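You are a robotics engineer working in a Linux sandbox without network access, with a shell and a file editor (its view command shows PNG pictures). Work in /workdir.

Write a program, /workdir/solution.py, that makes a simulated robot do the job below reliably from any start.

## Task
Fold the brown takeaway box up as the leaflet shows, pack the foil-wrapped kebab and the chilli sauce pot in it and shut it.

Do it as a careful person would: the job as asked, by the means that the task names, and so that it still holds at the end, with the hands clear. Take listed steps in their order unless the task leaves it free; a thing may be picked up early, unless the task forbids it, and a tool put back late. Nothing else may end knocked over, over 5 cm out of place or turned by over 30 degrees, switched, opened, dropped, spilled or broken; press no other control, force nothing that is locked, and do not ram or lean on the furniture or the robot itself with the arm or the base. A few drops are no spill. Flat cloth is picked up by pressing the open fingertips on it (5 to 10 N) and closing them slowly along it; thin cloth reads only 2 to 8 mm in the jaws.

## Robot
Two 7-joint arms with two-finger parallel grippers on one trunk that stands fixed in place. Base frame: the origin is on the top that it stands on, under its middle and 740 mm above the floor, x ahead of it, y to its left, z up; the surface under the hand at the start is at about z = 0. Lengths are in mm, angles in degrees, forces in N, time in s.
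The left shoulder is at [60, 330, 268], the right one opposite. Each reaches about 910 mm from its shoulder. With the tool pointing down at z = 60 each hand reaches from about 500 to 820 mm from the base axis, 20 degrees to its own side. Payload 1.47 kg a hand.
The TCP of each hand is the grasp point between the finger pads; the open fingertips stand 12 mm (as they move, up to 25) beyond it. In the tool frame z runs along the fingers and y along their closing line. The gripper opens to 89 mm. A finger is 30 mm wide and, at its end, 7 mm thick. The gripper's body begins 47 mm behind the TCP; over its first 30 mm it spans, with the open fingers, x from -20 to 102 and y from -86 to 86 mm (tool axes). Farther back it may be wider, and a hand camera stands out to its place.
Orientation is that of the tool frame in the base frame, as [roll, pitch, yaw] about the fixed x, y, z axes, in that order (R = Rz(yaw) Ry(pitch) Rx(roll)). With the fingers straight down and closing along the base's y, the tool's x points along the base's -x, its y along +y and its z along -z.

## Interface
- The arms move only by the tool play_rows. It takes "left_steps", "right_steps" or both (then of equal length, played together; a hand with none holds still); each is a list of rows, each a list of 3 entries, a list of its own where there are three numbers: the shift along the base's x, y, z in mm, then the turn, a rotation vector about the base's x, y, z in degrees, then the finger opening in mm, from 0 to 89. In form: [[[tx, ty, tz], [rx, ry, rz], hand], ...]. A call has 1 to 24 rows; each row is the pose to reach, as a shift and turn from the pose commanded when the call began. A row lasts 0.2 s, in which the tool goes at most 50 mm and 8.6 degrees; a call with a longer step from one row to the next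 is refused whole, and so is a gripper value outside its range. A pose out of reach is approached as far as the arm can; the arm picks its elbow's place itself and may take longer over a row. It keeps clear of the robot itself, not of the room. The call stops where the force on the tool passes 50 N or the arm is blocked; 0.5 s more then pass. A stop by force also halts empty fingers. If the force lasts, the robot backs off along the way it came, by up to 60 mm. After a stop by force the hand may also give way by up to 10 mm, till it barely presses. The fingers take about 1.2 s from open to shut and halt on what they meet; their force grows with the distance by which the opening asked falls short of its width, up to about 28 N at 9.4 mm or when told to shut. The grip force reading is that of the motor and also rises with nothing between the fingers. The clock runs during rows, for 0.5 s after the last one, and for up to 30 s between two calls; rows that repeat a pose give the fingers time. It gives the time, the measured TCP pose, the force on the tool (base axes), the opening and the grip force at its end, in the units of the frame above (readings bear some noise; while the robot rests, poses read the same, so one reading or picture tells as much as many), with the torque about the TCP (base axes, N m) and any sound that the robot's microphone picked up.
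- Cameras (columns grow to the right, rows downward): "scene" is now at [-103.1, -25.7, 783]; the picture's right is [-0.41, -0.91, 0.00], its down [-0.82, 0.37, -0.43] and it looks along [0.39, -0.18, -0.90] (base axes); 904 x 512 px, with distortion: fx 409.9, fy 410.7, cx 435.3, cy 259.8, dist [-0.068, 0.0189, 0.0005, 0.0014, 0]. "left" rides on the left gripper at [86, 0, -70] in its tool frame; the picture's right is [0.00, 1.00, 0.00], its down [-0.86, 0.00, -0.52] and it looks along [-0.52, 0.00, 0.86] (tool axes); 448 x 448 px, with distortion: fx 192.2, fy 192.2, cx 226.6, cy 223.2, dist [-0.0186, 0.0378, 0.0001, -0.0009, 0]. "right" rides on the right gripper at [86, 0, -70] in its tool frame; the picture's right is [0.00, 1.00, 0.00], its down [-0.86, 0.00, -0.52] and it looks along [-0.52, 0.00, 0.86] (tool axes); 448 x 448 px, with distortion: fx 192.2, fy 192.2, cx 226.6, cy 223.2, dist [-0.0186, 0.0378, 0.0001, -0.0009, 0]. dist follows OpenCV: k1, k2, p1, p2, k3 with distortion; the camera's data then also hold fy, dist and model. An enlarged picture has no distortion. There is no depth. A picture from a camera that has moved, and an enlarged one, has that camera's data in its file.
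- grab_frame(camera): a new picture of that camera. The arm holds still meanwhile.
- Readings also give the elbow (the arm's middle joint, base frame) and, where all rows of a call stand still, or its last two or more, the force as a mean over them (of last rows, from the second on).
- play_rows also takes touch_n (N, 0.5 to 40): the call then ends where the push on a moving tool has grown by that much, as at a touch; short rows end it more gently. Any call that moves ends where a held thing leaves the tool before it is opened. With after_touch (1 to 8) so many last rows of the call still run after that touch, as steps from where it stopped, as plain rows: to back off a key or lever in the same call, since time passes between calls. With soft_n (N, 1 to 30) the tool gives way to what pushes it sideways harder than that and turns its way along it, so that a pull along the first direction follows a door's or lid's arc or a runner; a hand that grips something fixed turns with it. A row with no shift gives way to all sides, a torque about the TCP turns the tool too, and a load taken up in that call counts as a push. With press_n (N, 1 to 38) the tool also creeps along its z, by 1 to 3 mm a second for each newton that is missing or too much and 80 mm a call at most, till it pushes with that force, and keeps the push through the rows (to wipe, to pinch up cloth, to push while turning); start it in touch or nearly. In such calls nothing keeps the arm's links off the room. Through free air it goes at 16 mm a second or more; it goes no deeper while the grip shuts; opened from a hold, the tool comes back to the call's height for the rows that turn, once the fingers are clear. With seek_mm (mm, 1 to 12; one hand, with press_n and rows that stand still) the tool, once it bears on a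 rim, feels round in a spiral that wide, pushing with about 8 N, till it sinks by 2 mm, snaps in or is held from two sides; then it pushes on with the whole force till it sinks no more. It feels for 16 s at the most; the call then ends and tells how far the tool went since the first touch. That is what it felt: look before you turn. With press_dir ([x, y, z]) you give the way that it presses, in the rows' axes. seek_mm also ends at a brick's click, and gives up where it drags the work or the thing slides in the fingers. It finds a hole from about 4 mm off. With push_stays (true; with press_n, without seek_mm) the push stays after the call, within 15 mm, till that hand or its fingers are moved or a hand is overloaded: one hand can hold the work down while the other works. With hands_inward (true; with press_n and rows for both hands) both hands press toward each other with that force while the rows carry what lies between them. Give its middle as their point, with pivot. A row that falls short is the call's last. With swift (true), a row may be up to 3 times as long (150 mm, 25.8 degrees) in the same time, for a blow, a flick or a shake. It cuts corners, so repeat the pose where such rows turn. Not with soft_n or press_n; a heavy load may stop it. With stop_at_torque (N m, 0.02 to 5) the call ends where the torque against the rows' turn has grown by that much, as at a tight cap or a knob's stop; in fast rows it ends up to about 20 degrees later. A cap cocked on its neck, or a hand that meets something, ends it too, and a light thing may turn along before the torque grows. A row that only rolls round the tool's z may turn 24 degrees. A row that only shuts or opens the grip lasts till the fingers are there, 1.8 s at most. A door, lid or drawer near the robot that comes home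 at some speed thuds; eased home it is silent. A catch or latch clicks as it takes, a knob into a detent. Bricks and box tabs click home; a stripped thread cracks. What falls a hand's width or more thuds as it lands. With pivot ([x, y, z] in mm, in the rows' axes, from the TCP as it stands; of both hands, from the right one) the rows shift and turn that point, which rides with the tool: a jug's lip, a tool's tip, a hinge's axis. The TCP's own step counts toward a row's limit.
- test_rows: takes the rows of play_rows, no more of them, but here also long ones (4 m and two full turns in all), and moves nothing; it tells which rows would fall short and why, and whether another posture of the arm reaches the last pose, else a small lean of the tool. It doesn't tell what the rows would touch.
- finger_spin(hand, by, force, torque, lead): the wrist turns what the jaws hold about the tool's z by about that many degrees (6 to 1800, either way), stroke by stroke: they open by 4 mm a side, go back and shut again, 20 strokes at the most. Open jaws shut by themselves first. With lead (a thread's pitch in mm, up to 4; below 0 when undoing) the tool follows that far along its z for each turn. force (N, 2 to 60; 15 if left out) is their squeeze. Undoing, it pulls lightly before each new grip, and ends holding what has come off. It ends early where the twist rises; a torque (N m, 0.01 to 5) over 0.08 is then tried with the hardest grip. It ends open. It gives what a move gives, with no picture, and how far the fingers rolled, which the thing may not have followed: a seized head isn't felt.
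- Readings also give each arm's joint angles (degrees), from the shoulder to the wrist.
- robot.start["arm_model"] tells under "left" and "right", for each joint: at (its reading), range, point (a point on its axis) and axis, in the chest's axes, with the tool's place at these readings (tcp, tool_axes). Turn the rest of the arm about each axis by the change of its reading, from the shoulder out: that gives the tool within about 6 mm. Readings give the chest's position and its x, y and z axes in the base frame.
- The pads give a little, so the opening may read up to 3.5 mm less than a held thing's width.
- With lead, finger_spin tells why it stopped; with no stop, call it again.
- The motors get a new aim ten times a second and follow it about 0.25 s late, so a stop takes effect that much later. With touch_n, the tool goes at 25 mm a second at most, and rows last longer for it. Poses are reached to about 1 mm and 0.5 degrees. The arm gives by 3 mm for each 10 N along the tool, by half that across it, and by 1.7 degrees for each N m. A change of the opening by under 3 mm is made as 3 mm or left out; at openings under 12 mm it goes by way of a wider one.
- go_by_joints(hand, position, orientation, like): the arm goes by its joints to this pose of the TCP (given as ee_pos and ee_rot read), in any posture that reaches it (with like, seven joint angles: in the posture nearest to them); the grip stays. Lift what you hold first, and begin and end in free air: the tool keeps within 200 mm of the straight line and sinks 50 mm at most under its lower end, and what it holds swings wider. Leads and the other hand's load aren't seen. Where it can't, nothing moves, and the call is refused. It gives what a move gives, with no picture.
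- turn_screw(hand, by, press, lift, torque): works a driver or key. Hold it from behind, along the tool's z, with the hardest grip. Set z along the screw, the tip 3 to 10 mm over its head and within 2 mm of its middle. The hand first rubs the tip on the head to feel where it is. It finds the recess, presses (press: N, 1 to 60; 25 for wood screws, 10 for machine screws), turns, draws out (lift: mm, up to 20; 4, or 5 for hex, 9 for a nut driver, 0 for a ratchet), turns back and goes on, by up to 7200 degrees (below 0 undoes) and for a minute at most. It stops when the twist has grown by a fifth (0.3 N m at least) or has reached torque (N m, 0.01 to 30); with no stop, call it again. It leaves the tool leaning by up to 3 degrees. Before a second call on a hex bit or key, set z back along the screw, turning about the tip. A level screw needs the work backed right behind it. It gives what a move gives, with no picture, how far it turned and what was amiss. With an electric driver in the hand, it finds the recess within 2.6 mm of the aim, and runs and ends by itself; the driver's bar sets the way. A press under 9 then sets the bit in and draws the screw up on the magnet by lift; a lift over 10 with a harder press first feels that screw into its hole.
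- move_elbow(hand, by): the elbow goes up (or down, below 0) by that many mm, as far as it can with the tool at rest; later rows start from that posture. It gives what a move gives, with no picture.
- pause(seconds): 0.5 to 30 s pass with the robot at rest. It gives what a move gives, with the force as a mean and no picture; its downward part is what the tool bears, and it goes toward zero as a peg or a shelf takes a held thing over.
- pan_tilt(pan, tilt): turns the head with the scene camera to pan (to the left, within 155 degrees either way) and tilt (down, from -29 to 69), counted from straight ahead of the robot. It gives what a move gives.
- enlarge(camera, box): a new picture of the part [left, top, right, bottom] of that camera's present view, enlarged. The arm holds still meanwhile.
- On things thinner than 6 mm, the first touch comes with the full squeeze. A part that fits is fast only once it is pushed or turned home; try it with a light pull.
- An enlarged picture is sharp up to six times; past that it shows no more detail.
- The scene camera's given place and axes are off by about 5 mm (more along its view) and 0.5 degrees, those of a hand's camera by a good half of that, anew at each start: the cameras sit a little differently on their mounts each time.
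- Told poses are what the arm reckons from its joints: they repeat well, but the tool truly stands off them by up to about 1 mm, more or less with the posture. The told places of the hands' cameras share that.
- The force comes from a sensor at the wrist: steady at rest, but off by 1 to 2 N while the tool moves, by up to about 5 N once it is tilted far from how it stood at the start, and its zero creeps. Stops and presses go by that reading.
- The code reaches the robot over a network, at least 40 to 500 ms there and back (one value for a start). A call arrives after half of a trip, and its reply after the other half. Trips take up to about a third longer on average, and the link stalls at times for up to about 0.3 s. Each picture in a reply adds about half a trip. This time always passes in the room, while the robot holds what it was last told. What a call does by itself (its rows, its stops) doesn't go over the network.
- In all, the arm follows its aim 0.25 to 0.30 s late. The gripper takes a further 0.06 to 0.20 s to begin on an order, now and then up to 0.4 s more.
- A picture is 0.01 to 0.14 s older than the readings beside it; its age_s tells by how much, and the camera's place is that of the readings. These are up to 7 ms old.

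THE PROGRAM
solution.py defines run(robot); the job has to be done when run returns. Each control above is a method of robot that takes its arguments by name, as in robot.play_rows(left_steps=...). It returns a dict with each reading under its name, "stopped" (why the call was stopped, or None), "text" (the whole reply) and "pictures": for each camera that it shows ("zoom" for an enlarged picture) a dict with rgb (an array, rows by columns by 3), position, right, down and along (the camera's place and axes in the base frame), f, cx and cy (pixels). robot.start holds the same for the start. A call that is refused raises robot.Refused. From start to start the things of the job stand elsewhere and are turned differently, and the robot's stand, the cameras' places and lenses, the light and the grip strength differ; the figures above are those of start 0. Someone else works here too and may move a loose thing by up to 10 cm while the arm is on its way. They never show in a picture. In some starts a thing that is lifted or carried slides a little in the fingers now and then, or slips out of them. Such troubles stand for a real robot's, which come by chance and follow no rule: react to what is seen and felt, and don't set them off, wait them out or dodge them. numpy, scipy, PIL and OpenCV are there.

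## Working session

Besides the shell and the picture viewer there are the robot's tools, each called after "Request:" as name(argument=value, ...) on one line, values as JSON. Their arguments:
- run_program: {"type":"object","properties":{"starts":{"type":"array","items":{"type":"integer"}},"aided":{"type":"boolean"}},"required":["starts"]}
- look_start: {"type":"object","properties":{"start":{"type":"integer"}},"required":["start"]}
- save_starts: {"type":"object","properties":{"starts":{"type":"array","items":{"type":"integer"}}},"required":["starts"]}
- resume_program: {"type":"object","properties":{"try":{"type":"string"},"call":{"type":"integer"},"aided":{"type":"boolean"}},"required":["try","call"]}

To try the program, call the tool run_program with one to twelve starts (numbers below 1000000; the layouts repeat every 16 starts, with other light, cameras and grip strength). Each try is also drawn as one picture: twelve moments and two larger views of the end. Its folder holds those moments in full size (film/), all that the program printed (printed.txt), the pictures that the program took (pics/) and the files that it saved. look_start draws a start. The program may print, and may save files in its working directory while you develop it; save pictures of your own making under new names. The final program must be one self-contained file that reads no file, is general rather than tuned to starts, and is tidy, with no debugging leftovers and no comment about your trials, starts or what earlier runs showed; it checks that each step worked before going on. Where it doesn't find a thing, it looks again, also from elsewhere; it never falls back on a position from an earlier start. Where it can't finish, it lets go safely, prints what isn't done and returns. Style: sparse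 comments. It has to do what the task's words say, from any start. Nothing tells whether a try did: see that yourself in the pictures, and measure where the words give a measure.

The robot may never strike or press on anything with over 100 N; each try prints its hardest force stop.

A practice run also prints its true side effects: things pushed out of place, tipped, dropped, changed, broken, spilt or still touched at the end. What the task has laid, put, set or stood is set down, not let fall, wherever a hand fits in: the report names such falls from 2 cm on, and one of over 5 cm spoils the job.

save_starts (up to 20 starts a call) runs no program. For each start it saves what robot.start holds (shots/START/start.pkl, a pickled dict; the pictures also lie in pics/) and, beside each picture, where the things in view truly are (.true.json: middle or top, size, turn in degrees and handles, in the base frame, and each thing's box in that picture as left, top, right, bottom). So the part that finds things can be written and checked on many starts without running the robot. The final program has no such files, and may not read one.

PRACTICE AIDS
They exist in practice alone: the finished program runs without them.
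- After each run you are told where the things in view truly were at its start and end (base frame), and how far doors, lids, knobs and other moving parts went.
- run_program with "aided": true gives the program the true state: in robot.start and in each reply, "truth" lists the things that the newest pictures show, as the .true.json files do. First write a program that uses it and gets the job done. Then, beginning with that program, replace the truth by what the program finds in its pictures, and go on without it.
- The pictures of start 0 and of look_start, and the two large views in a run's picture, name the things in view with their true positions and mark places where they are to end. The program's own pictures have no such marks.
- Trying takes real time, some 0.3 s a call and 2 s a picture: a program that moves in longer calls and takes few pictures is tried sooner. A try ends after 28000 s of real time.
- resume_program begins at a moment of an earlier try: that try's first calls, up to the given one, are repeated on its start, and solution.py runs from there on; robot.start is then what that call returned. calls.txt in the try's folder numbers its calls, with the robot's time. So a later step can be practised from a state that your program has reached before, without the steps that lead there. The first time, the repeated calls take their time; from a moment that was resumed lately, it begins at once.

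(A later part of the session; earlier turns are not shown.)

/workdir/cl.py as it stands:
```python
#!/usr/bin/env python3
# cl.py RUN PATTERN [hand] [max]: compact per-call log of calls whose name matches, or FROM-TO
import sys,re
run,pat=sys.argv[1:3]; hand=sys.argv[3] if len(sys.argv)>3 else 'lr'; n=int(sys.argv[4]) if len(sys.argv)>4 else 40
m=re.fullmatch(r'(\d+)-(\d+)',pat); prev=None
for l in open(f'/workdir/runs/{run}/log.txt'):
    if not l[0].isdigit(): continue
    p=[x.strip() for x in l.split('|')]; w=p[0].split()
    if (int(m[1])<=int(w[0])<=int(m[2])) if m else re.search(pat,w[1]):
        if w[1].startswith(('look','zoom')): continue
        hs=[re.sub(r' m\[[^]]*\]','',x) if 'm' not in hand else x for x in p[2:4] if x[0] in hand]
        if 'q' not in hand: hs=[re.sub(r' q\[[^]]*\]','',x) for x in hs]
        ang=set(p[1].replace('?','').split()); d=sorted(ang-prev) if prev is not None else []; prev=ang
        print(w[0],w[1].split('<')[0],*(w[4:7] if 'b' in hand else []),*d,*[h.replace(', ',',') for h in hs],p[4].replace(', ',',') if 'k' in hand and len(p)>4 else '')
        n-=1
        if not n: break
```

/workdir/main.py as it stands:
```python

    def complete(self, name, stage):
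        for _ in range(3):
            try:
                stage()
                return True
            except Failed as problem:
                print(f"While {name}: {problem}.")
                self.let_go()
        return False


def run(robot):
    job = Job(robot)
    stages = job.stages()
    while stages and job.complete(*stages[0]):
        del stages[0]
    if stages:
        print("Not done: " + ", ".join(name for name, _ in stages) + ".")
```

```bash
cd /workdir && cat vision.py
```

```text
EAR = [(3, 0), (57, 0), (57, 33), (42.5, 58.5), (7, 58.5), (3, 55)]
WING = [(2, 0), (6, 12), (16, 26), (31, 39), (52, 50), (75, 51.5), (101, 51.5), (119, 0)]
TUCK_FLAP = [(0, -89), (38, -88), (50, -81), (55, -70), (55, 70), (50, 81), (38, 88), (0, 89)]
INNER_WALL = [(0, -61), (58.5, -58), (58.5, 58), (0, 61)]


def panels(folds):
    """The corners of each panel in the box's frame, given the angles of its creases."""
    def across(side, angle):
        return np.array([side * cos(angle), 0, sin(angle)])

    def along(t, angle):
        return np.array([0, t * cos(angle), sin(angle)])

    def sheet(origin, u, v, outline):
        return origin + np.array(outline, float) @ np.array([u, v])

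    def strip(length, half):
        return [(0, -half), (length, -half), (length, half), (0, half)]

    def flap(origin, side, angle, t, fold, outline):
        return sheet(origin, across(side, angle), t * EY * cos(fold) + across(side, angle + 90) * sin(fold), outline)

    front, back = folds.get("front", 0), folds.get("back", 0)
    lid = back + folds.get("lid", 0)
    front_foot, back_foot = np.array([HALF_X, 0, 1]), np.array([-HALF_X, 0, 1])
    hinge = back_foot + WALL * across(-1, back)
    parts = {"base": sheet(back_foot, EX, EY, strip(2 * HALF_X, HALF_Y)),
             "front": sheet(front_foot, across(1, front), EY, strip(WALL - 0.5, 98.5)),
             "back": sheet(back_foot, across(-1, back), EY, strip(WALL, 98.5)),
             "lid": sheet(hinge, across(-1, lid), EY, strip(LID, 93)),
             "tuck": sheet(hinge + LID * across(-1, lid), across(-1, lid + folds.get("tuck", 0)), EY, TUCK_FLAP)}
    for t in (-1, 1):
        parts["front ear", t] = flap(front_foot + t * 98.5 * EY, 1, front, t, folds.get(("front ear", t), 0), EAR)
        parts["back ear", t] = flap(back_foot + t * 98.5 * EY, -1, back, t, folds.get(("back ear", t), 0), EAR)
        parts["wing", t] = flap(hinge + t * 93 * EY, -1, lid, t, folds.get(("wing", t), 0), WING)
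        side, foot = folds.get(("side", t), 0), np.array([0, t * HALF_Y, 1])
        parts["side", t] = sheet(foot, along(t, side), EX, strip(WALL + 0.5, 64))
        top, rolled = foot + (WALL + 0.5) * along(t, side), folds.get(("inner", t), 0)
        parts["top", t] = sheet(top, along(t, side + rolled), EX, strip(4.5, 61))
        parts["inner", t] = sheet(top + 4.5 * along(t, side + rolled), along(t, side + 2 * rolled), EX, INNER_WALL)
    return parts


def settled(folds):
    """The panels whose places the folds tell exactly: those that lie flat or are locked."""
    names = ["base"] + [(name, t) for name in ("side", "top", "inner") for t in (-1, 1) if folds.get(("side", t), 0) % 90 == 0]
    if not folds.get("back"):
        names += ["back", "lid", "tuck"] + [(name, t) for name in ("back ear", "wing") for t in (-1, 1)]
    if not folds.get("front"):
        names += ["front", ("front ear", -1), ("front ear", 1)]
    elif 90 in (folds.get(("side", -1)), folds.get(("side", 1))):
        names += ["front", "back"]
    return names


def sample(image, uv):
    uv = np.asarray(uv, np.float32)
    if not uv.size:
        return np.zeros(uv.shape[:-1] + image.shape[2:], image.dtype)
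    rows = uv.reshape(-1, uv.shape[-2], 2) if uv.ndim > 2 else uv[None]
    values = cv2.remap(image, rows[..., 0], rows[..., 1], cv2.INTER_LINEAR, borderValue=0)
    return values.reshape(uv.shape[:-1] + image.shape[2:])


def blur(image, sigma):
    return cv2.GaussianBlur(image, (0, 0), sigma)


def disc(radius):
    return cv2.getStructuringElement(cv2.MORPH_ELLIPSE, (2 * int(radius) + 1,) * 2)


def grid(x0, x1, y0, y1, step, z=0.0):
    x, y = np.meshgrid(np.arange(x0, x1, step), np.arange(y0, y1, step), indexing="ij")
    return np.dstack([x, y, np.full(x.shape, z)]).astype(float)


class View:
    """A picture, white-balanced on the table, and the camera that took it."""

    def __init__(self, camera, shot, mount, links, cast=None):
        self.camera, self.shot, self.mount, self.links = camera, shot, mount, links
        rgb = shot["rgb"].astype(np.float32) + 1
        if cast is None:
            seen = sample(blur(rgb, 1), self.project(grid(120, 320, -430, 430, 8))).reshape(-1, 3)
            seen = seen[(seen[:, 1] > 40) & (np.abs(seen[:, 0] - seen[:, 2]) < 0.28 * seen[:, 1])]
            white = np.median(seen[seen[:, 1] >= np.percentile(seen[:, 1], 40)], axis=0)
        else:
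            seen = blur(rgb, 1)[::3, ::3].reshape(-1, 3) / cast
            off = np.ptp(seen, axis=1) / seen[:, 1] + (seen[:, 1] < 70)
            white = cast * np.percentile(seen[off <= max(0.06, np.percentile(off, 3)), 1], 65)
        self.cast, self.rgb = white / white[1], np.float32(rgb / white)
        self.tint = self.rgb @ np.float32([1, -1.3, 0.3])
        self.card = np.clip(blur(self.tint, 1.2) / blur(self.rgb[..., 1], 1.2) / 0.105, 0, 1.3)
        clear = (blur(self.rgb.max(-1), 1.5) > np.where(self.card > 0.9, 0.14, 0.27)).astype(np.uint8)
        if camera != "scene":
            clear[int(shot["cy"] + 0.7 * shot["f"]):] = 0
        self.clear = cv2.erode(clear, disc(4), borderValue=0)

    def place(self, mount=None):
        mount = self.mount if mount is None else mount
        axes = np.array([self.shot["right"], self.shot["down"], self.shot["along"]], float)
        return self.shot["position"] + mount[:3] @ axes, Rotation.from_rotvec(np.radians(mount[3:])).as_matrix().T @ axes

    def project(self, points, mount=None):
        position, axes = self.place(mount)
        x, y, z = np.moveaxis((np.asarray(points, float) - position) @ axes.T, -1, 0)
        x, y = np.clip(x / np.maximum(z, 1), -3, 3), np.clip(y / np.maximum(z, 1), -3, 3)
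        k1, k2, p1, p2, k3 = self.shot.get("dist", np.zeros(5))
        r2 = x * x + y * y
        scale = 1 + r2 * (k1 + r2 * (k2 + r2 * k3))
        x, y = x * scale + 2 * p1 * x * y + p2 * (r2 + 2 * x * x), y * scale + p1 * (r2 + 2 * y * y) + 2 * p2 * x * y
        return np.stack([self.shot["cx"] + self.shot["f"] * x, self.shot["cy"] + self.shot.get("fy", self.shot["f"]) * y], -1)

    def ground(self, uv, z=0.0):
        """The points at height z that these pixels show."""
        shot, (position, axes) = self.shot, self.place()
        K = np.array([[shot["f"], 0, shot["cx"]], [0, shot.get("fy", shot["f"]), shot["cy"]], [0, 0, 1]])
        xy = cv2.undistortPoints(np.reshape(uv, (-1, 1, 2)).astype(float), K, np.array(shot.get("dist", np.zeros(5)), float))
        rays = xy[:, 0] @ axes[:2] + axes[2]
        return position + rays * (z - position[2]) / rays[:, 2:]

    def pixels_per_mm(self, point):
        position, axes = self.place()
        return self.shot["f"] / max(100, (point - position) @ axes[2])

    def shows(self, points):
        """Which points are in the picture, not seen too flatly and not behind the robot."""
        position, uv = self.place()[0], self.project(points)
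        rays = points - position
        seen = (sample(self.clear, uv) > 0) & (np.hypot(rays[..., 0], rays[..., 1]) < -1.5 * rays[..., 2])
        rays /= np.linalg.norm(rays, axis=-1, keepdims=True)
        for centre, radius in self.links:
            to = centre - position
            if np.linalg.norm(to) > 150:
                seen &= rays @ to < np.sqrt(to @ to - radius ** 2)
        return seen

    def silhouette(self, f, polygons):
        mask = np.zeros(self.card.shape, np.uint8)
        for corners in polygons:
            cv2.fillPoly(mask, [np.round(self.project(f.world(corners)) * 16).astype(np.int32)], 1, shift=4)
        return mask

    def outline(self, f, folds):
        """Points of the settled panels on the box's silhouette, and the outward normals there in the picture."""
        parts, sure, points, tangents = panels(folds), settled(folds), [], []
        for name in sure:
            for a, b in zip(parts[name], np.roll(parts[name], -1, 0)):
                length = np.linalg.norm(b - a)
                steps = np.arange(4, length - 3, 4)
                points += [a + (b - a) * s / length for s in steps]
                tangents += [(b - a) / length] * len(steps)
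        points = np.array(points)
        uv, scale = self.project(f.world(points)), self.pixels_per_mm(f.origin)
        normals = (self.project(f.world(points + tangents)) - uv) @ [[0, 1], [-1, 0]]
        normals /= np.linalg.norm(normals, axis=1, keepdims=True) + 1e-9
        loose = self.silhouette(f, [corners for name, corners in parts.items() if name not in sure])
        mask = self.silhouette(f, parts.values()) | cv2.dilate(loose, disc(4 * scale))
        covered = [sum(sample(mask, uv + way * d * normals) for d in (2, 3 + 2 * scale, 3 + 5 * scale)) for way in (1, -1)]
        normals[covered[0] > covered[1]] *= -1
        keep = (np.minimum(*covered) == 0) & (np.maximum(*covered) == 3)
        return points[keep], normals[keep]

    def edges(self, f, folds, reach):
        """Where the card's edge is seen, within so many mm of the outline."""
        points, normals = self.outline(f, folds)
        uv = self.project(f.world(points))
        span = int(reach * self.pixels_per_mm(f.origin)) + 5
        offsets = np.arange(-span, span + 1)
        lines = uv[:, None] + offsets[:, None] * normals[:, None]
        card = sample(self.card, lines)
        drop = np.minimum(card[:, :-8], card[:, 2:-6]).clip(0, 1) - np.maximum(card[:, 8:], card[:, 6:-2])
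        best = np.argmax(drop - 0.1 * np.abs(offsets[4:-4]) / span, axis=1)
        lines = uv[:, None] + (offsets[4 + best, None] + np.arange(-5, 6))[..., None] * normals[:, None]
        beside = normals[:, None] @ [[0, 1], [-1, 0]]
        tint = np.mean([sample(self.tint, lines + k * beside) for k in range(-2, 3)], axis=0)
        inside, outside = tint[:, :3].mean(1, keepdims=True), tint[:, -3:].mean(1, keepdims=True)
        shift = ((tint[:, 2:-2] - outside) / np.maximum(inside - outside, 1e-3)).sum(1) - 3.5
        found = lines[:, 5] + shift[:, None] * normals
        keep = (drop.max(1) > 0.4) & (np.abs(shift) < 3) & (found > 6).all(1) & (found < np.array(self.card.shape[::-1]) - 7).all(1)
        return points[keep], normals[keep], found[keep]


def search(view, folds, guess, headings):
    """The rough pose at which the box's outline best parts card from the rest."""
    step, half = 4, 340
    seen = sample((view.card > 0.6).astype(np.float32), view.project(grid(-300, 800, -800, 800, step)))
    best, pose = -np.inf, guess
    for heading in headings:
        f = Frame(*guess.origin[:2], heading)
        points, normals = view.outline(f, folds)
        uv, template = view.project(f.world(points)), np.zeros((2 * half // step + 1,) * 2, np.float32)
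        for depth in (-10, -5, 5, 10):
            spots = view.ground(uv + depth * view.pixels_per_mm(f.origin) * normals) - f.origin
            cells = np.clip(np.round((spots[:, :2] + half) / step).astype(int), 0, len(template) - 1)
            np.add.at(template, tuple(cells.T), -np.sign(depth))
        score = cv2.matchTemplate(seen, blur(template, 0.7), cv2.TM_CCORR)
        i, j = np.unravel_index(np.argmax(score), score.shape)
        if score[i, j] > best:
            best, pose = score[i, j], Frame(i * step - 300 + half, j * step - 800 + half, heading)
    return pose


def fit(views, f, folds, calibrate=False, freedom=30):
    """The box's pose from its edges in these views, and the share of its visible outline that agrees with it.
    To calibrate is to correct the mounts of their cameras as well."""
    cameras = {view.camera: view.mount for view in views} if calibrate else {}
    spread = np.r_[[0.7] * len(views), np.ravel([[5, 5, 7, 0.5, 0.5, 0.5] if c == "scene" else [3, 3, 4, 0.3, 0.3, 0.3] for c in cameras])]
    start = np.r_[f.origin[:2], f.heading]
    x = np.r_[start, np.zeros(len(views)), np.ravel(list(cameras.values()))]

    def mounts(x):
        return dict(zip(cameras, x[3 + len(views):].reshape(-1, 6)))

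    def misfit(x):
        return np.concatenate([((view.project(Frame(*x[:3]).world(points), mounts(x).get(view.camera)) - found) * normals).sum(1) + swell
                               for view, (points, normals, found), swell in zip(views, edges, x[3:])])

    for reach, slack in ((16, 4), (8, 1.5), (4, 1), (3, 1)):
        edges = [view.edges(Frame(*x[:3]), folds, reach) for view in views]
        if sum(len(points) for points, *_ in edges) < 15:
            return f, 0

        def cost(x):
            miss = misfit(x) / slack
            return np.r_[np.sign(miss) * np.sqrt(np.log1p(miss ** 2)), (x[:3] - start) / [freedom, freedom, 30], x[3:] / spread]

        x = least_squares(cost, x, method="lm").x
        for camera, mount in mounts(x).items():
            cameras[camera][:] = mount
    f = Frame(*x[:3])
    visible = sum(view.shows(f.world(view.outline(f, folds)[0])).sum() for view in views)
    shown = np.concatenate([view.shows(f.world(points)) for view, (points, *_) in zip(views, edges)])
    agrees = np.abs(misfit(x)) < 2
    return f, agrees.sum() / max(30, visible + (agrees & ~shown).sum())


def likeness(views, f, options):
    """How well each set of folds explains where the views show card, in square mm."""
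    scores = np.zeros(len(options))
    for view in views:
        uv = np.stack(np.indices(view.card.shape)[::-1], -1)[::3, ::3]
        seen = view.shows(view.ground(uv).reshape(*uv.shape[:2], 3))
        weight = seen * (2 * view.card[::3, ::3].clip(0, 1) - 1) * (3 / view.pixels_per_mm(f.origin)) ** 2
        scores += [(weight * view.silhouette(f, panels(folds).values())[::3, ::3]).sum() for folds in options]
    return scores


class Plan:
    """The table as one view shows it, seen from above at a given height."""
    STEP = 2.5

    def __init__(self, view, z, edge):
        self.points = grid(-40, edge - 4, -740, 740, self.STEP, z)
        uv, self.seen = view.project(self.points), view.shows(self.points)
        red, green, blue = np.moveaxis(blur(np.log(sample(view.rgb, uv) + 0.02), 0.7), -1, 0)
        self.light, self.cool = green, blue - red
        self.red = self.seen & (red - green > 0.45) & (green - blue < 0.5 * (red - green))
        self.green = self.seen & (green - red > 0.12) & (green - blue > 0.25)
        self.card = self.seen & (sample(view.card, uv) > 0.6) & (red - green < 0.4)
        self.pale = self.seen & (np.abs(red - green) < 0.09) & (np.abs(green - blue) < 0.13) & (green > -0.75)

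    def peak(self, score):
        cell = np.unravel_index(np.argmax(score), score.shape)
        return score[cell], self.points[cell] * [1, 1, 0]


def table_edge(view):
    points = grid(220, 620, -400, 400, 2)
    uv = view.project(points)
    rgb = sample(view.rgb, uv)
    solid = (sample(view.card, uv) > 0.6) | ((rgb.min(-1) > 0.6) & (np.ptp(rgb, axis=-1) < 0.1))
    share = blur(solid.astype(np.float32), 1).mean(1)
    drop = share[:-6] - share[6:]
    return points[np.argmax(drop) + 3, 0, 0] if drop.max() > 0.3 else None


def patch(yaw, u0, u1, v0, v1):
    i, j = np.mgrid[-36:37, -36:37] * Plan.STEP
    u, v = i * cos(yaw) + j * sin(yaw), j * cos(yaw) - i * sin(yaw)
    return np.clip(0.5 + np.minimum(np.minimum(u - u0, u1 - u), np.minimum(v - v0, v1 - v)) / Plan.STEP, 0, 1)


def mean_over(image, shape):
    return cv2.filter2D(image.astype(np.float32), -1, np.float32(shape / shape.sum()), borderType=cv2.BORDER_CONSTANT)


def find_kebab(view, edge, ruled_out=()):
    """The best match for a foil roll, by its outline and its lighter, bluer top: (score, middle, direction)."""
    plan = Plan(view, 21, edge)
    pale = cv2.erode(plan.pale.astype(np.uint8), disc(1)).astype(np.float32)
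    sheen = plan.light + 5 * plan.cool
    slope = np.array(np.gradient(sheen)) * cv2.erode(pale, disc(1))
    sheen = pale * np.clip(sheen - blur(sheen * pale, 16) / (blur(pale, 16) + 1e-3), -0.3, 0.3)
    foreign = plan.seen & ~plan.pale & ~plan.card
    possible = np.all([np.linalg.norm((plan.points - at)[..., :2], axis=2) > 15 for at in ruled_out], axis=0)

    def match(yaw):
        def both(image, *box):
            return np.array([mean_over(image, patch(yaw + way, *box)) for way in (0, 180)])

        along, across = (np.minimum(np.abs(slope[0] * cos(a) + slope[1] * sin(a)), 0.12) for a in (yaw, yaw + 90))
        top = mean_over(sheen, patch(yaw, -64, 64, -14, 14))
        top -= 0.7 * both(sheen, -60, 60, 17, 29).max(0) + 0.3 * both(sheen, 68, 80, -14, 14).mean(0)
        sides = (both(across, -55, 55, 12, 21) - both(across, -55, 55, 26, 38)).min(0)
        ends = (both(along, 62, 72, -12, 12) - both(along, 75, 87, -12, 12)).mean(0)
        on_table = possible & (mean_over(foreign, patch(yaw, -85, 85, -45, 45)) < 0.2)
        return *plan.peak(on_table * (top + 2 * sides + 2 * ends)), yaw

    yaw = max(map(match, range(0, 180, 10)), key=lambda found: found[0])[2]
    return max(map(match, range(yaw - 8, yaw + 9, 2)), key=lambda found: found[0])


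def find_in_box(view, f, foil):
    """The middle and direction of the foil, or else of the red pot, if it shows within the box's rim."""
    points = f.world(grid(-62 + 6 * foil, 57, -92, 93, 2, 24))
    uv = view.project(points)
    red, green, _ = np.moveaxis(sample(view.rgb, uv), -1, 0)
    mask = np.uint8((sample(view.card, uv) < 0.6) & view.shows(points) if foil else red > 1.8 * green + 0.03)
    mask = cv2.morphologyEx(mask if foil else cv2.morphologyEx(mask, cv2.MORPH_CLOSE, disc(3)), cv2.MORPH_OPEN, disc(3))
    points = points[mask > 0] * [1, 1, 0]
    if (450 < len(points) < 1700) if foil else (200 < len(points) < 800):
        return points.mean(0), bearing(np.linalg.eigh(np.cov(points[:, :2].T))[1][:, 1])


def find_pots(view, edge):
    """The sauce pots in view: (colour, middle)."""
    plan, pots = Plan(view, POT_HEIGHT - 1, edge), []
    for colour, mask in (("red", plan.red), ("green", plan.green)):
        count, labels = cv2.connectedComponents(cv2.morphologyEx(mask.astype(np.uint8), cv2.MORPH_CLOSE, disc(3)))
        for blob in (labels == i for i in range(1, count)):
            rim = (cv2.dilate(blob.astype(np.uint8), disc(5)) > 0) & ~blob
            if 800 < blob.sum() * Plan.STEP ** 2 < 3600 and plan.seen[rim].mean() > 0.85 and (plan.pale | plan.card)[rim].mean() > 0.4:
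                points = plan.points[blob] * [1, 1, 0]
                away = Frame(0, 0, bearing(points.mean(0) - view.place()[0]))
                low, high = np.percentile(away.local(points), (1, 99), axis=0)
                pots.append((colour, away.at(high[0] - POT_RADIUS + 2.5, (low[1] + high[1]) / 2, 0)))
    cells = np.stack(np.indices(plan.seen.shape)[::-1], -1)
    ways = np.array([(cos(a), sin(a)) for a in range(0, 360, 15)]) / Plan.STEP
    steps = [sample(plan.light * plan.pale - ~plan.pale, cells + 19 * way) - sample(plan.light * plan.seen, cells + 27 * way) for way in ways]
    score, middle = plan.peak(np.sort(steps, axis=0)[1:5].mean(0))
    return pots + [("white", middle)] * int(score > 0.08)
```

```bash
cd /workdir && cat dev.py; for r in runs/067* runs/068*; do echo $r $(grep -c "pick" $r/log.txt) $(grep -c "close_on" $r/log.txt) $(grep -c "bring" $r/log.txt); done
```

```text
import pickle, traceback, base64, zlib
PIV={'front wall':(63.5,0),'back wall':(-63.5,0),'left outer wall':(0,-101),'right outer wall':(0,101)}
LINES=[]
def LOG(*a): LINES.append(' '.join(map(str,a)))
def SAY(*a): LOG(*a); print(*a)
_Hands=Hands
class Hands(_Hands):
    def __init__(s,robot):
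        super().__init__(robot); s.truth={}; s.fresh=set(); s.note(robot.start); s.n=FIRST; s.elbow=0; s.log=LINES
    def note(s,r):
        if r.get('truth'):
            new={t['name'].replace('brown takeaway box ','').replace('brown takeaway box','box'):t for t in r['truth']}
            s.truth.update(new); s.fresh=set(new)
    def call(s,name,**k):
        if s.n>=STOP: raise SystemError('stop')
        s.n+=1; r=super().call(name,**k); s.note(r)
        x=[l for l in r['text'].split('\n') if name not in('grab_frame','enlarge') and 'every row' not in l and l and not l.startswith(('left_','right_','left joints','right joints','chest','head pan','time_s','stops so far')) and 'as was asked' not in l]
        if x: (LOG if all('click' in l or 'held thing left' in l for l in x) else SAY)('   [%d]'%s.n,' | '.join(x).replace('; the commanded pose is now the measured one','')[:220])
        s.elbow=max(s.elbow,s.arms['left'].forward(np.array(s.last['left_joint angles']))[2][2][1]-330)
        if s.truth:
            import sys; fr=sys._getframe(1); names=[]
            while fr and len(names)<8: names.append(fr.f_code.co_name); fr=fr.f_back
            names=[n for n in names if n not in('play','move','call','shift')]
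            f=s.true_box()
            s.log.append('%d %s t%.0f box %.1f %.1f %.1f | %s | %s'%(s.n,'<'.join(names[:2]),s.last['time_s'],*f.origin[:2],f.heading,s.ang(),' | '.join('%s %s f%s w%.1f m%s q%s'%(h[0],np.round(f.local(s.tip(h))).astype(int).tolist(),np.round(s.force(h)@f.R,1).tolist(),s.width(h),np.round(s.last[h+'_wrist_torque'],2).tolist(),np.round(s.last[h+'_joint angles']).astype(int).tolist()) for h in SIDE))+' | '+' '.join('%s%s y%s t%s'%(n[0],t['centre'],t['yaw'],t['tilt']) for n,t in s.truth.items() if n.startswith(('foil','chilli'))))
        return r
    def true_box(s):
        t=s.truth['box']; a=t['yaw']-90; c=np.array(t['centre'][:2],float)
        L=[(0,0)]; W=[c]
        for n,p in PIV.items():
            if n in s.fresh: L.append(p); W.append(s.truth[n]['pivot'][:2])
        if 'box' not in s.fresh and len(L)>1: L=L[1:]; W=W[1:]
        L=np.array(L,float); W=np.array(W,float)
        if len(L)>=2:
            l=L-L.mean(0); w=W-W.mean(0); a2=np.degrees(np.arctan2((l[:,0]*w[:,1]-l[:,1]*w[:,0]).sum(),(l*w).sum()))
            a+=np.clip((a2-a+180)%360-180,-.5,.5) if 'box' in s.fresh else (a2-a+180)%360-180
        c=(W-L@rot(EZ,a)[:2,:2].T).mean(0)
        return Frame(*c,a)
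    def ang(s):
        return ' '.join('%s=%.0f'%(n.replace('left ','L').replace('right ','R').replace(' wall','').replace(' ',''),t['now'])+'?'*(n not in s.fresh) for n,t in sorted(s.truth.items()) if 'now' in t and abs(t['now'])>3)
SHOTS=[]
_Eyes=Eyes
class Eyes(_Eyes):
    def view(s,camera,shot):
        v=super().view(camera,shot); b=s.b; j=s.job
        if b.truth and DUMP:
            f=b.true_box(); sh=dict(v.shot); sh['rgb']=cv2.imencode('.png',shot['rgb'])[1]
            SHOTS.append(dict(n=b.n,stage=j.stage,camera=camera,shot=sh,mount=v.mount,links=v.links,cast=s.casts[camera],folds=dict(j.folds),guess=(*j.box.origin[:2],j.box.heading),box=(*f.origin[:2],f.heading),truth=dict(b.truth),hands={h:b.pose(h) for h in SIDE},holds=dict(j.holds)))
        return v
def err(f,g): return '%.1f %.1f %.1f'%(*g.local(f.origin)[:2],wrap(f.heading-g.heading))
_fit=fit; _likeness=likeness; LAST={}
def fit(*a,**k):
    r=_fit(*a,**k); LAST.setdefault('share',[]).append(round(float(r[1]),2)); return r
def likeness(*a):
    r=_likeness(*a); LOG('  likeness',np.round(r[1:]-r[0]).tolist()); return r
_shut=shut_lid
def shut_lid(*a):
    h=_shut(*a); LOG('  height %.1f'%h); return h
class Dev(Job):
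    def __init__(s,robot):
        super().__init__(robot); s.eyes.job=s; s.stage=0
    def locate(s,*a,**k):
        before=s.box; LAST.clear()
        try: r=super().locate(*a,**k)
        finally:
            if s.b.truth:
                g=s.b.true_box(); bad=not s.box.near(g,4,1.5) or len(LAST['share'])>1
                (SAY if bad else LOG)(' #%d loc'%s.b.n,''.join(x[0] for x in a),err(before,g),'>',err(s.box,g),LAST['share'])
            else: LOG(' #%d loc'%s.b.n,err(s.box,before),LAST['share'])
        if CHEAT and not s.box.near(g,2.5,1): s.box=Frame(*g.origin[:2],before.heading+wrap(g.heading-before.heading))
        return r
    def note(s,l,missing,tag):
        t=s.b.truth.get('foil-wrapped kebab' if l is s.kebab else l.name)
        if t:
            bad=not missing and np.linalg.norm(l.at[:2]-t['centre'][:2])>10
            (SAY if bad else LOG)(' #%d'%s.b.n,tag,l.name[:6],'missing' if missing else '%s %s'%(np.round(l.at[:2]-t['centre'][:2],1),round(wrap(2*(l.yaw-t['yaw']))/2) if l is s.kebab else ''))
        else: LOG(' #%d'%s.b.n,tag,l.name[:6],'missing' if missing else '%s %.0f'%(np.round(l.at[:2],1),l.yaw))
    def spot(s,views,loads):
        r=super().spot(views,loads)
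        for l in loads: s.note(l,l in r,'spot')
        return r
    def in_box(s,view,l):
        r=super().in_box(view,l)
        if r: s.note(l,False,'inbox %s'%np.round(s.box.local(l.at)[:2]))
        return r
    def state(s):
        d={k:v for k,v in s.__dict__.items() if k not in('b','eyes','plans','kebab','pot','box','turn','sites','home')}
        F=lambda f:(*map(float,f.origin[:2]),float(f.heading))
        if hasattr(s,'turn'): d['_frames']=([F(f) for f in s.turn],{h:F(f) for h,f in s.sites.items()},F(s.home))
        d['_box']=F(s.box); d['_loads']=[dict(l.__dict__) for l in (s.kebab,s.pot)]; d['_eyes']=(s.eyes.mounts,s.eyes.casts,s.eyes.bias); d['_b']=(s.b.opening,s.b.aim,s.b.n,s.b.truth)
        return pickle.dumps(d)
    def restore(s,data):
        d=pickle.loads(data); s.box=Frame(*d.pop('_box'))
        if '_frames' in d:
            a,b,c=d.pop('_frames'); s.turn=[Frame(*x) for x in a]; s.sites={h:Frame(*x) for h,x in b.items()}; s.home=Frame(*c)
        for l,x in zip((s.kebab,s.pot),d.pop('_loads')): l.at,l.yaw=x['at'],x['yaw']
        s.eyes.mounts,s.eyes.casts,s.eyes.bias=(*d.pop('_eyes'),np.zeros(3))[:3]; s.b.opening,s.b.aim,s.b.n,truth=d.pop('_b'); s.b.truth={**truth,**s.b.truth} if s.b.truth else {}
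        s.__dict__.update(d); s.eyes.look('scene')
        for t in(-1,1):
            if ('ears',t) in s.folds: s.folds['front ear',t]=s.folds['back ear',t]=s.folds.pop(('ears',t)); s.folds['inner',t]=s.folds.get(('side',t),0)
def run(robot):
    j=Dev(robot); b=j.b; states={}
    if STATE: j.restore(zlib.decompress(base64.b64decode(STATE)))
    try:
        for i,(name,fn) in enumerate(j.stages()):
            if not BEGIN<=i<END: continue
            j.stage=i; states[i]=(b.n,j.state()); b.elbow=0
            for attempt in range(TRIES):
                try: fn(); break
                except Failed as e:
                    SAY('!! %d #%d'%(i,b.n),e,'@',traceback.extract_tb(e.__traceback__)[-1].name,b.ang() if b.truth else '')
                    if TRIES>1: j.let_go()
            else: SAY('GAVE UP'); break
            (SAY if VERB else LOG)('== %d #%d t%.0f elbow %.0f'%(i,b.n,b.last['time_s'],b.elbow),b.ang() if b.truth else '',np.round(j.eyes.bias,1) if i==2 else '')
        else: states[END]=(b.n,j.state()); SAY('DONE #%d t%.0f'%(b.n,b.last['time_s']))
    except Exception:
        SAY(''.join(traceback.format_exc().splitlines(True)[-12:]))
    pickle.dump(states,open('states.pkl','wb')); open('log.txt','w').write('\n'.join(b.log))
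    if SHOTS: pickle.dump(SHOTS,open('shots.pkl','wb'))
runs/067_start21 18 9 23
runs/067_start24 18 9 21
runs/067_start28 12 6 17
runs/067_start29 18 9 26
runs/068_start22 18 9 25
runs/068_start23 24 14 19
runs/068_start25 21 9 21
runs/068_start26 18 9 24
runs/068_start27 18 9 27
runs/068_start31 18 9 24
```

```bash
cd /workdir && cp -r core.py vision.py steps.py job.py main.py tmp/ && mkdir -p bak10 && cp core.py vision.py steps.py job.py main.py bak10/ && awk 'length>120{print FILENAME":"FNR": "length}' core.py vision.py steps.py job.py main.py | wc -l; awk 'length>130{print FILENAME":"FNR": "length}' core.py vision.py steps.py job.py main.py | wc -l; python3 -c "import black" ; python3 -c "import pyflakes"; python3 -c "import yapf"; python3 -c "import autopep8"; grep -n "spot\|inbox" runs/068_start23/log.txt | head -30; ./cl.py 068_start23 close_on lrk 20 | cut -c1-200
```

```text
31
14
14: #13 spot kebab [-3.5 -2.5] 0
15: #13 spot chilli missing
20: #17 spot chilli missing
25: #21 spot chilli [ 2.4 -2.6] 
33: #26 spot chilli [ 2.9 -2.1] 
34: #26 spot kebab [-3.5 -2.5] 0
252: #213 spot kebab [-1. -5.] -2
267: #227 spot kebab [-5.  -1.5] -1
295: #247 spot kebab [-2.5 -1.5] -1
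312: #262 inbox [18.  0.] kebab [-2.2 -1.9] 0
324: #271 spot chilli [2.1 0.1] 
342: #287 inbox [-37.  -0.] chilli [ 2.1 -0.4] 
214 close_on l [131,249,42] f[-0.2,0.1,0.6] w69.9 r [-229,350,300] f[1.0,0.1,0.0] w0.0 f[106.0,-177.0,15.0] y-17.0 t0 c[156.0,563.0,14.0] y-7.0 t0
215 close_on l [130,249,12] f[-0.6,0.2,0.9] w69.9 r [-229,350,300] f[1.0,0.3,0.0] w0.0 f[105.0,-176.0,15.0] y-17.0 t0 c[156.0,563.0,14.0] y-7.0 t0
216 close_on l [129,249,18] f[0.0,0.1,0.7] w36.8 r [-229,350,300] f[1.2,0.3,0.0] w0.0 f[105.0,-176.0,15.0] y-17.0 t0 c[156.0,563.0,14.0] y-7.0 t0
217 close_on l [130,248,12] f[-0.1,0.2,0.7] w32.8 r [-229,350,300] f[0.9,0.2,-0.1] w0.0 f[105.0,-176.0,15.0] y-17.0 t0 c[156.0,563.0,14.0] y-7.0 t0
218 close_on l [130,248,12] f[-0.2,0.1,0.8] w29.9 r [-229,350,300] f[1.1,0.3,0.0] w0.0 f[105.0,-176.0,15.0] y-17.0 t0 c[156.0,563.0,14.0] y-7.0 t0
219 close_on l [131,248,13] f[0.0,0.0,0.5] w26.7 r [-229,350,300] f[1.0,-0.0,0.1] w0.0 f[105.0,-176.0,15.0] y-17.0 t0 c[156.0,563.0,14.0] y-7.0 t0
220 close_on l [131,249,6] f[-0.5,0.0,0.6] w69.6 r [-229,350,300] f[0.8,0.1,-0.2] w0.0 f[105.0,-176.0,15.0] y-17.0 t0 c[156.0,563.0,14.0] y-7.0 t0
221 close_on l [130,249,101] f[-0.0,-0.1,1.1] w69.6 r [-229,350,300] f[1.0,0.1,0.1] w0.0 f[105.0,-176.0,15.0] y-17.0 t0 c[156.0,563.0,14.0] y-7.0 t0
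248 close_on l [198,181,42] f[-0.4,-0.5,1.1] w69.6 r [-230,349,300] f[1.2,-0.0,-0.2] w0.0 f[105.0,-176.0,15.0] y-17.0 t0 c[156.0,563.0,14.0] y-7.0 t0
249 close_on l [197,181,12] f[-0.5,-0.5,1.1] w69.6 r [-230,349,300] f[1.2,-0.0,-0.1] w0.0 f[105.0,-176.0,15.0] y-17.0 t0 c[156.0,563.0,14.0] y-7.0 t0
250 close_on l [196,181,17] f[-0.4,-0.2,0.7] w39.1 r [-230,349,300] f[1.2,0.2,-0.2] w0.0 f[104.0,-178.0,15.0] y-18.0 t0 c[156.0,563.0,14.0] y-7.0 t0
272 close_on l [124,-562,41] f[-0.4,-0.4,1.1] w64.1 r [-54,351,300] f[1.1,0.1,0.1] w0.0 f[282.0,6.0,17.0] y91.0 t0 c[156.0,563.0,14.0] y-7.0 t0
273 close_on l [124,-562,9] f[-0.6,-0.1,1.1] w64.1 r [-54,351,300] f[1.1,0.2,0.1] w0.0 f[282.0,6.0,17.0] y91.0 t0 c[156.0,563.0,14.0] y-7.0 t0
274 close_on l [124,-563,12] f[-0.4,-0.6,1.0] w46.4 r [-54,351,300] f[1.1,0.3,0.1] w0.0 f[282.0,6.0,17.0] y91.0 t0 c[157.0,563.0,14.0] y-8.0 t0Traceback (most recent call last):
  File "<string>", line 1, in <module>
    import black
ModuleNotFoundError: No module named 'black'
Traceback (most recent call last):
  File "<string>", line 1, in <module>
    import pyflakes
ModuleNotFoundError: No module named 'pyflakes'
Traceback (most recent call last):
  File "<string>", line 1, in <module>
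    import yapf
ModuleNotFoundError: No module named 'yapf'
Traceback (most recent call last):
  File "<string>", line 1, in <module>
    import autopep8
ModuleNotFoundError: No module named 'autopep8'
```

```bash
cd /workdir && awk 'length>120{print FILENAME":"FNR}' core.py vision.py steps.py job.py main.py | tr '\n' ' '; cat sub.py
```

```text
core.py:197 vision.py:49 vision.py:106 vision.py:116 vision.py:122 vision.py:163 vision.py:184 vision.py:212 vision.py:220 vision.py:230 vision.py:337 vision.py:344 steps.py:71 steps.py:176 steps.py:248 steps.py:262 job.py:26 job.py:28 job.py:69 job.py:82 job.py:189 job.py:219 job.py:266 job.py:287 job.py:403 job.py:406 job.py:409 job.py:415 job.py:420 job.py:427 job.py:534 def sub(fn,a,b,n=1):
    fn='/workdir/'+fn; s=open(fn).read(); assert s.count(a)>=1,(fn,a); assert n==0 or s.count(a)==n,(fn,a,s.count(a)); open(fn,'w').write(s.replace(a,b))
```

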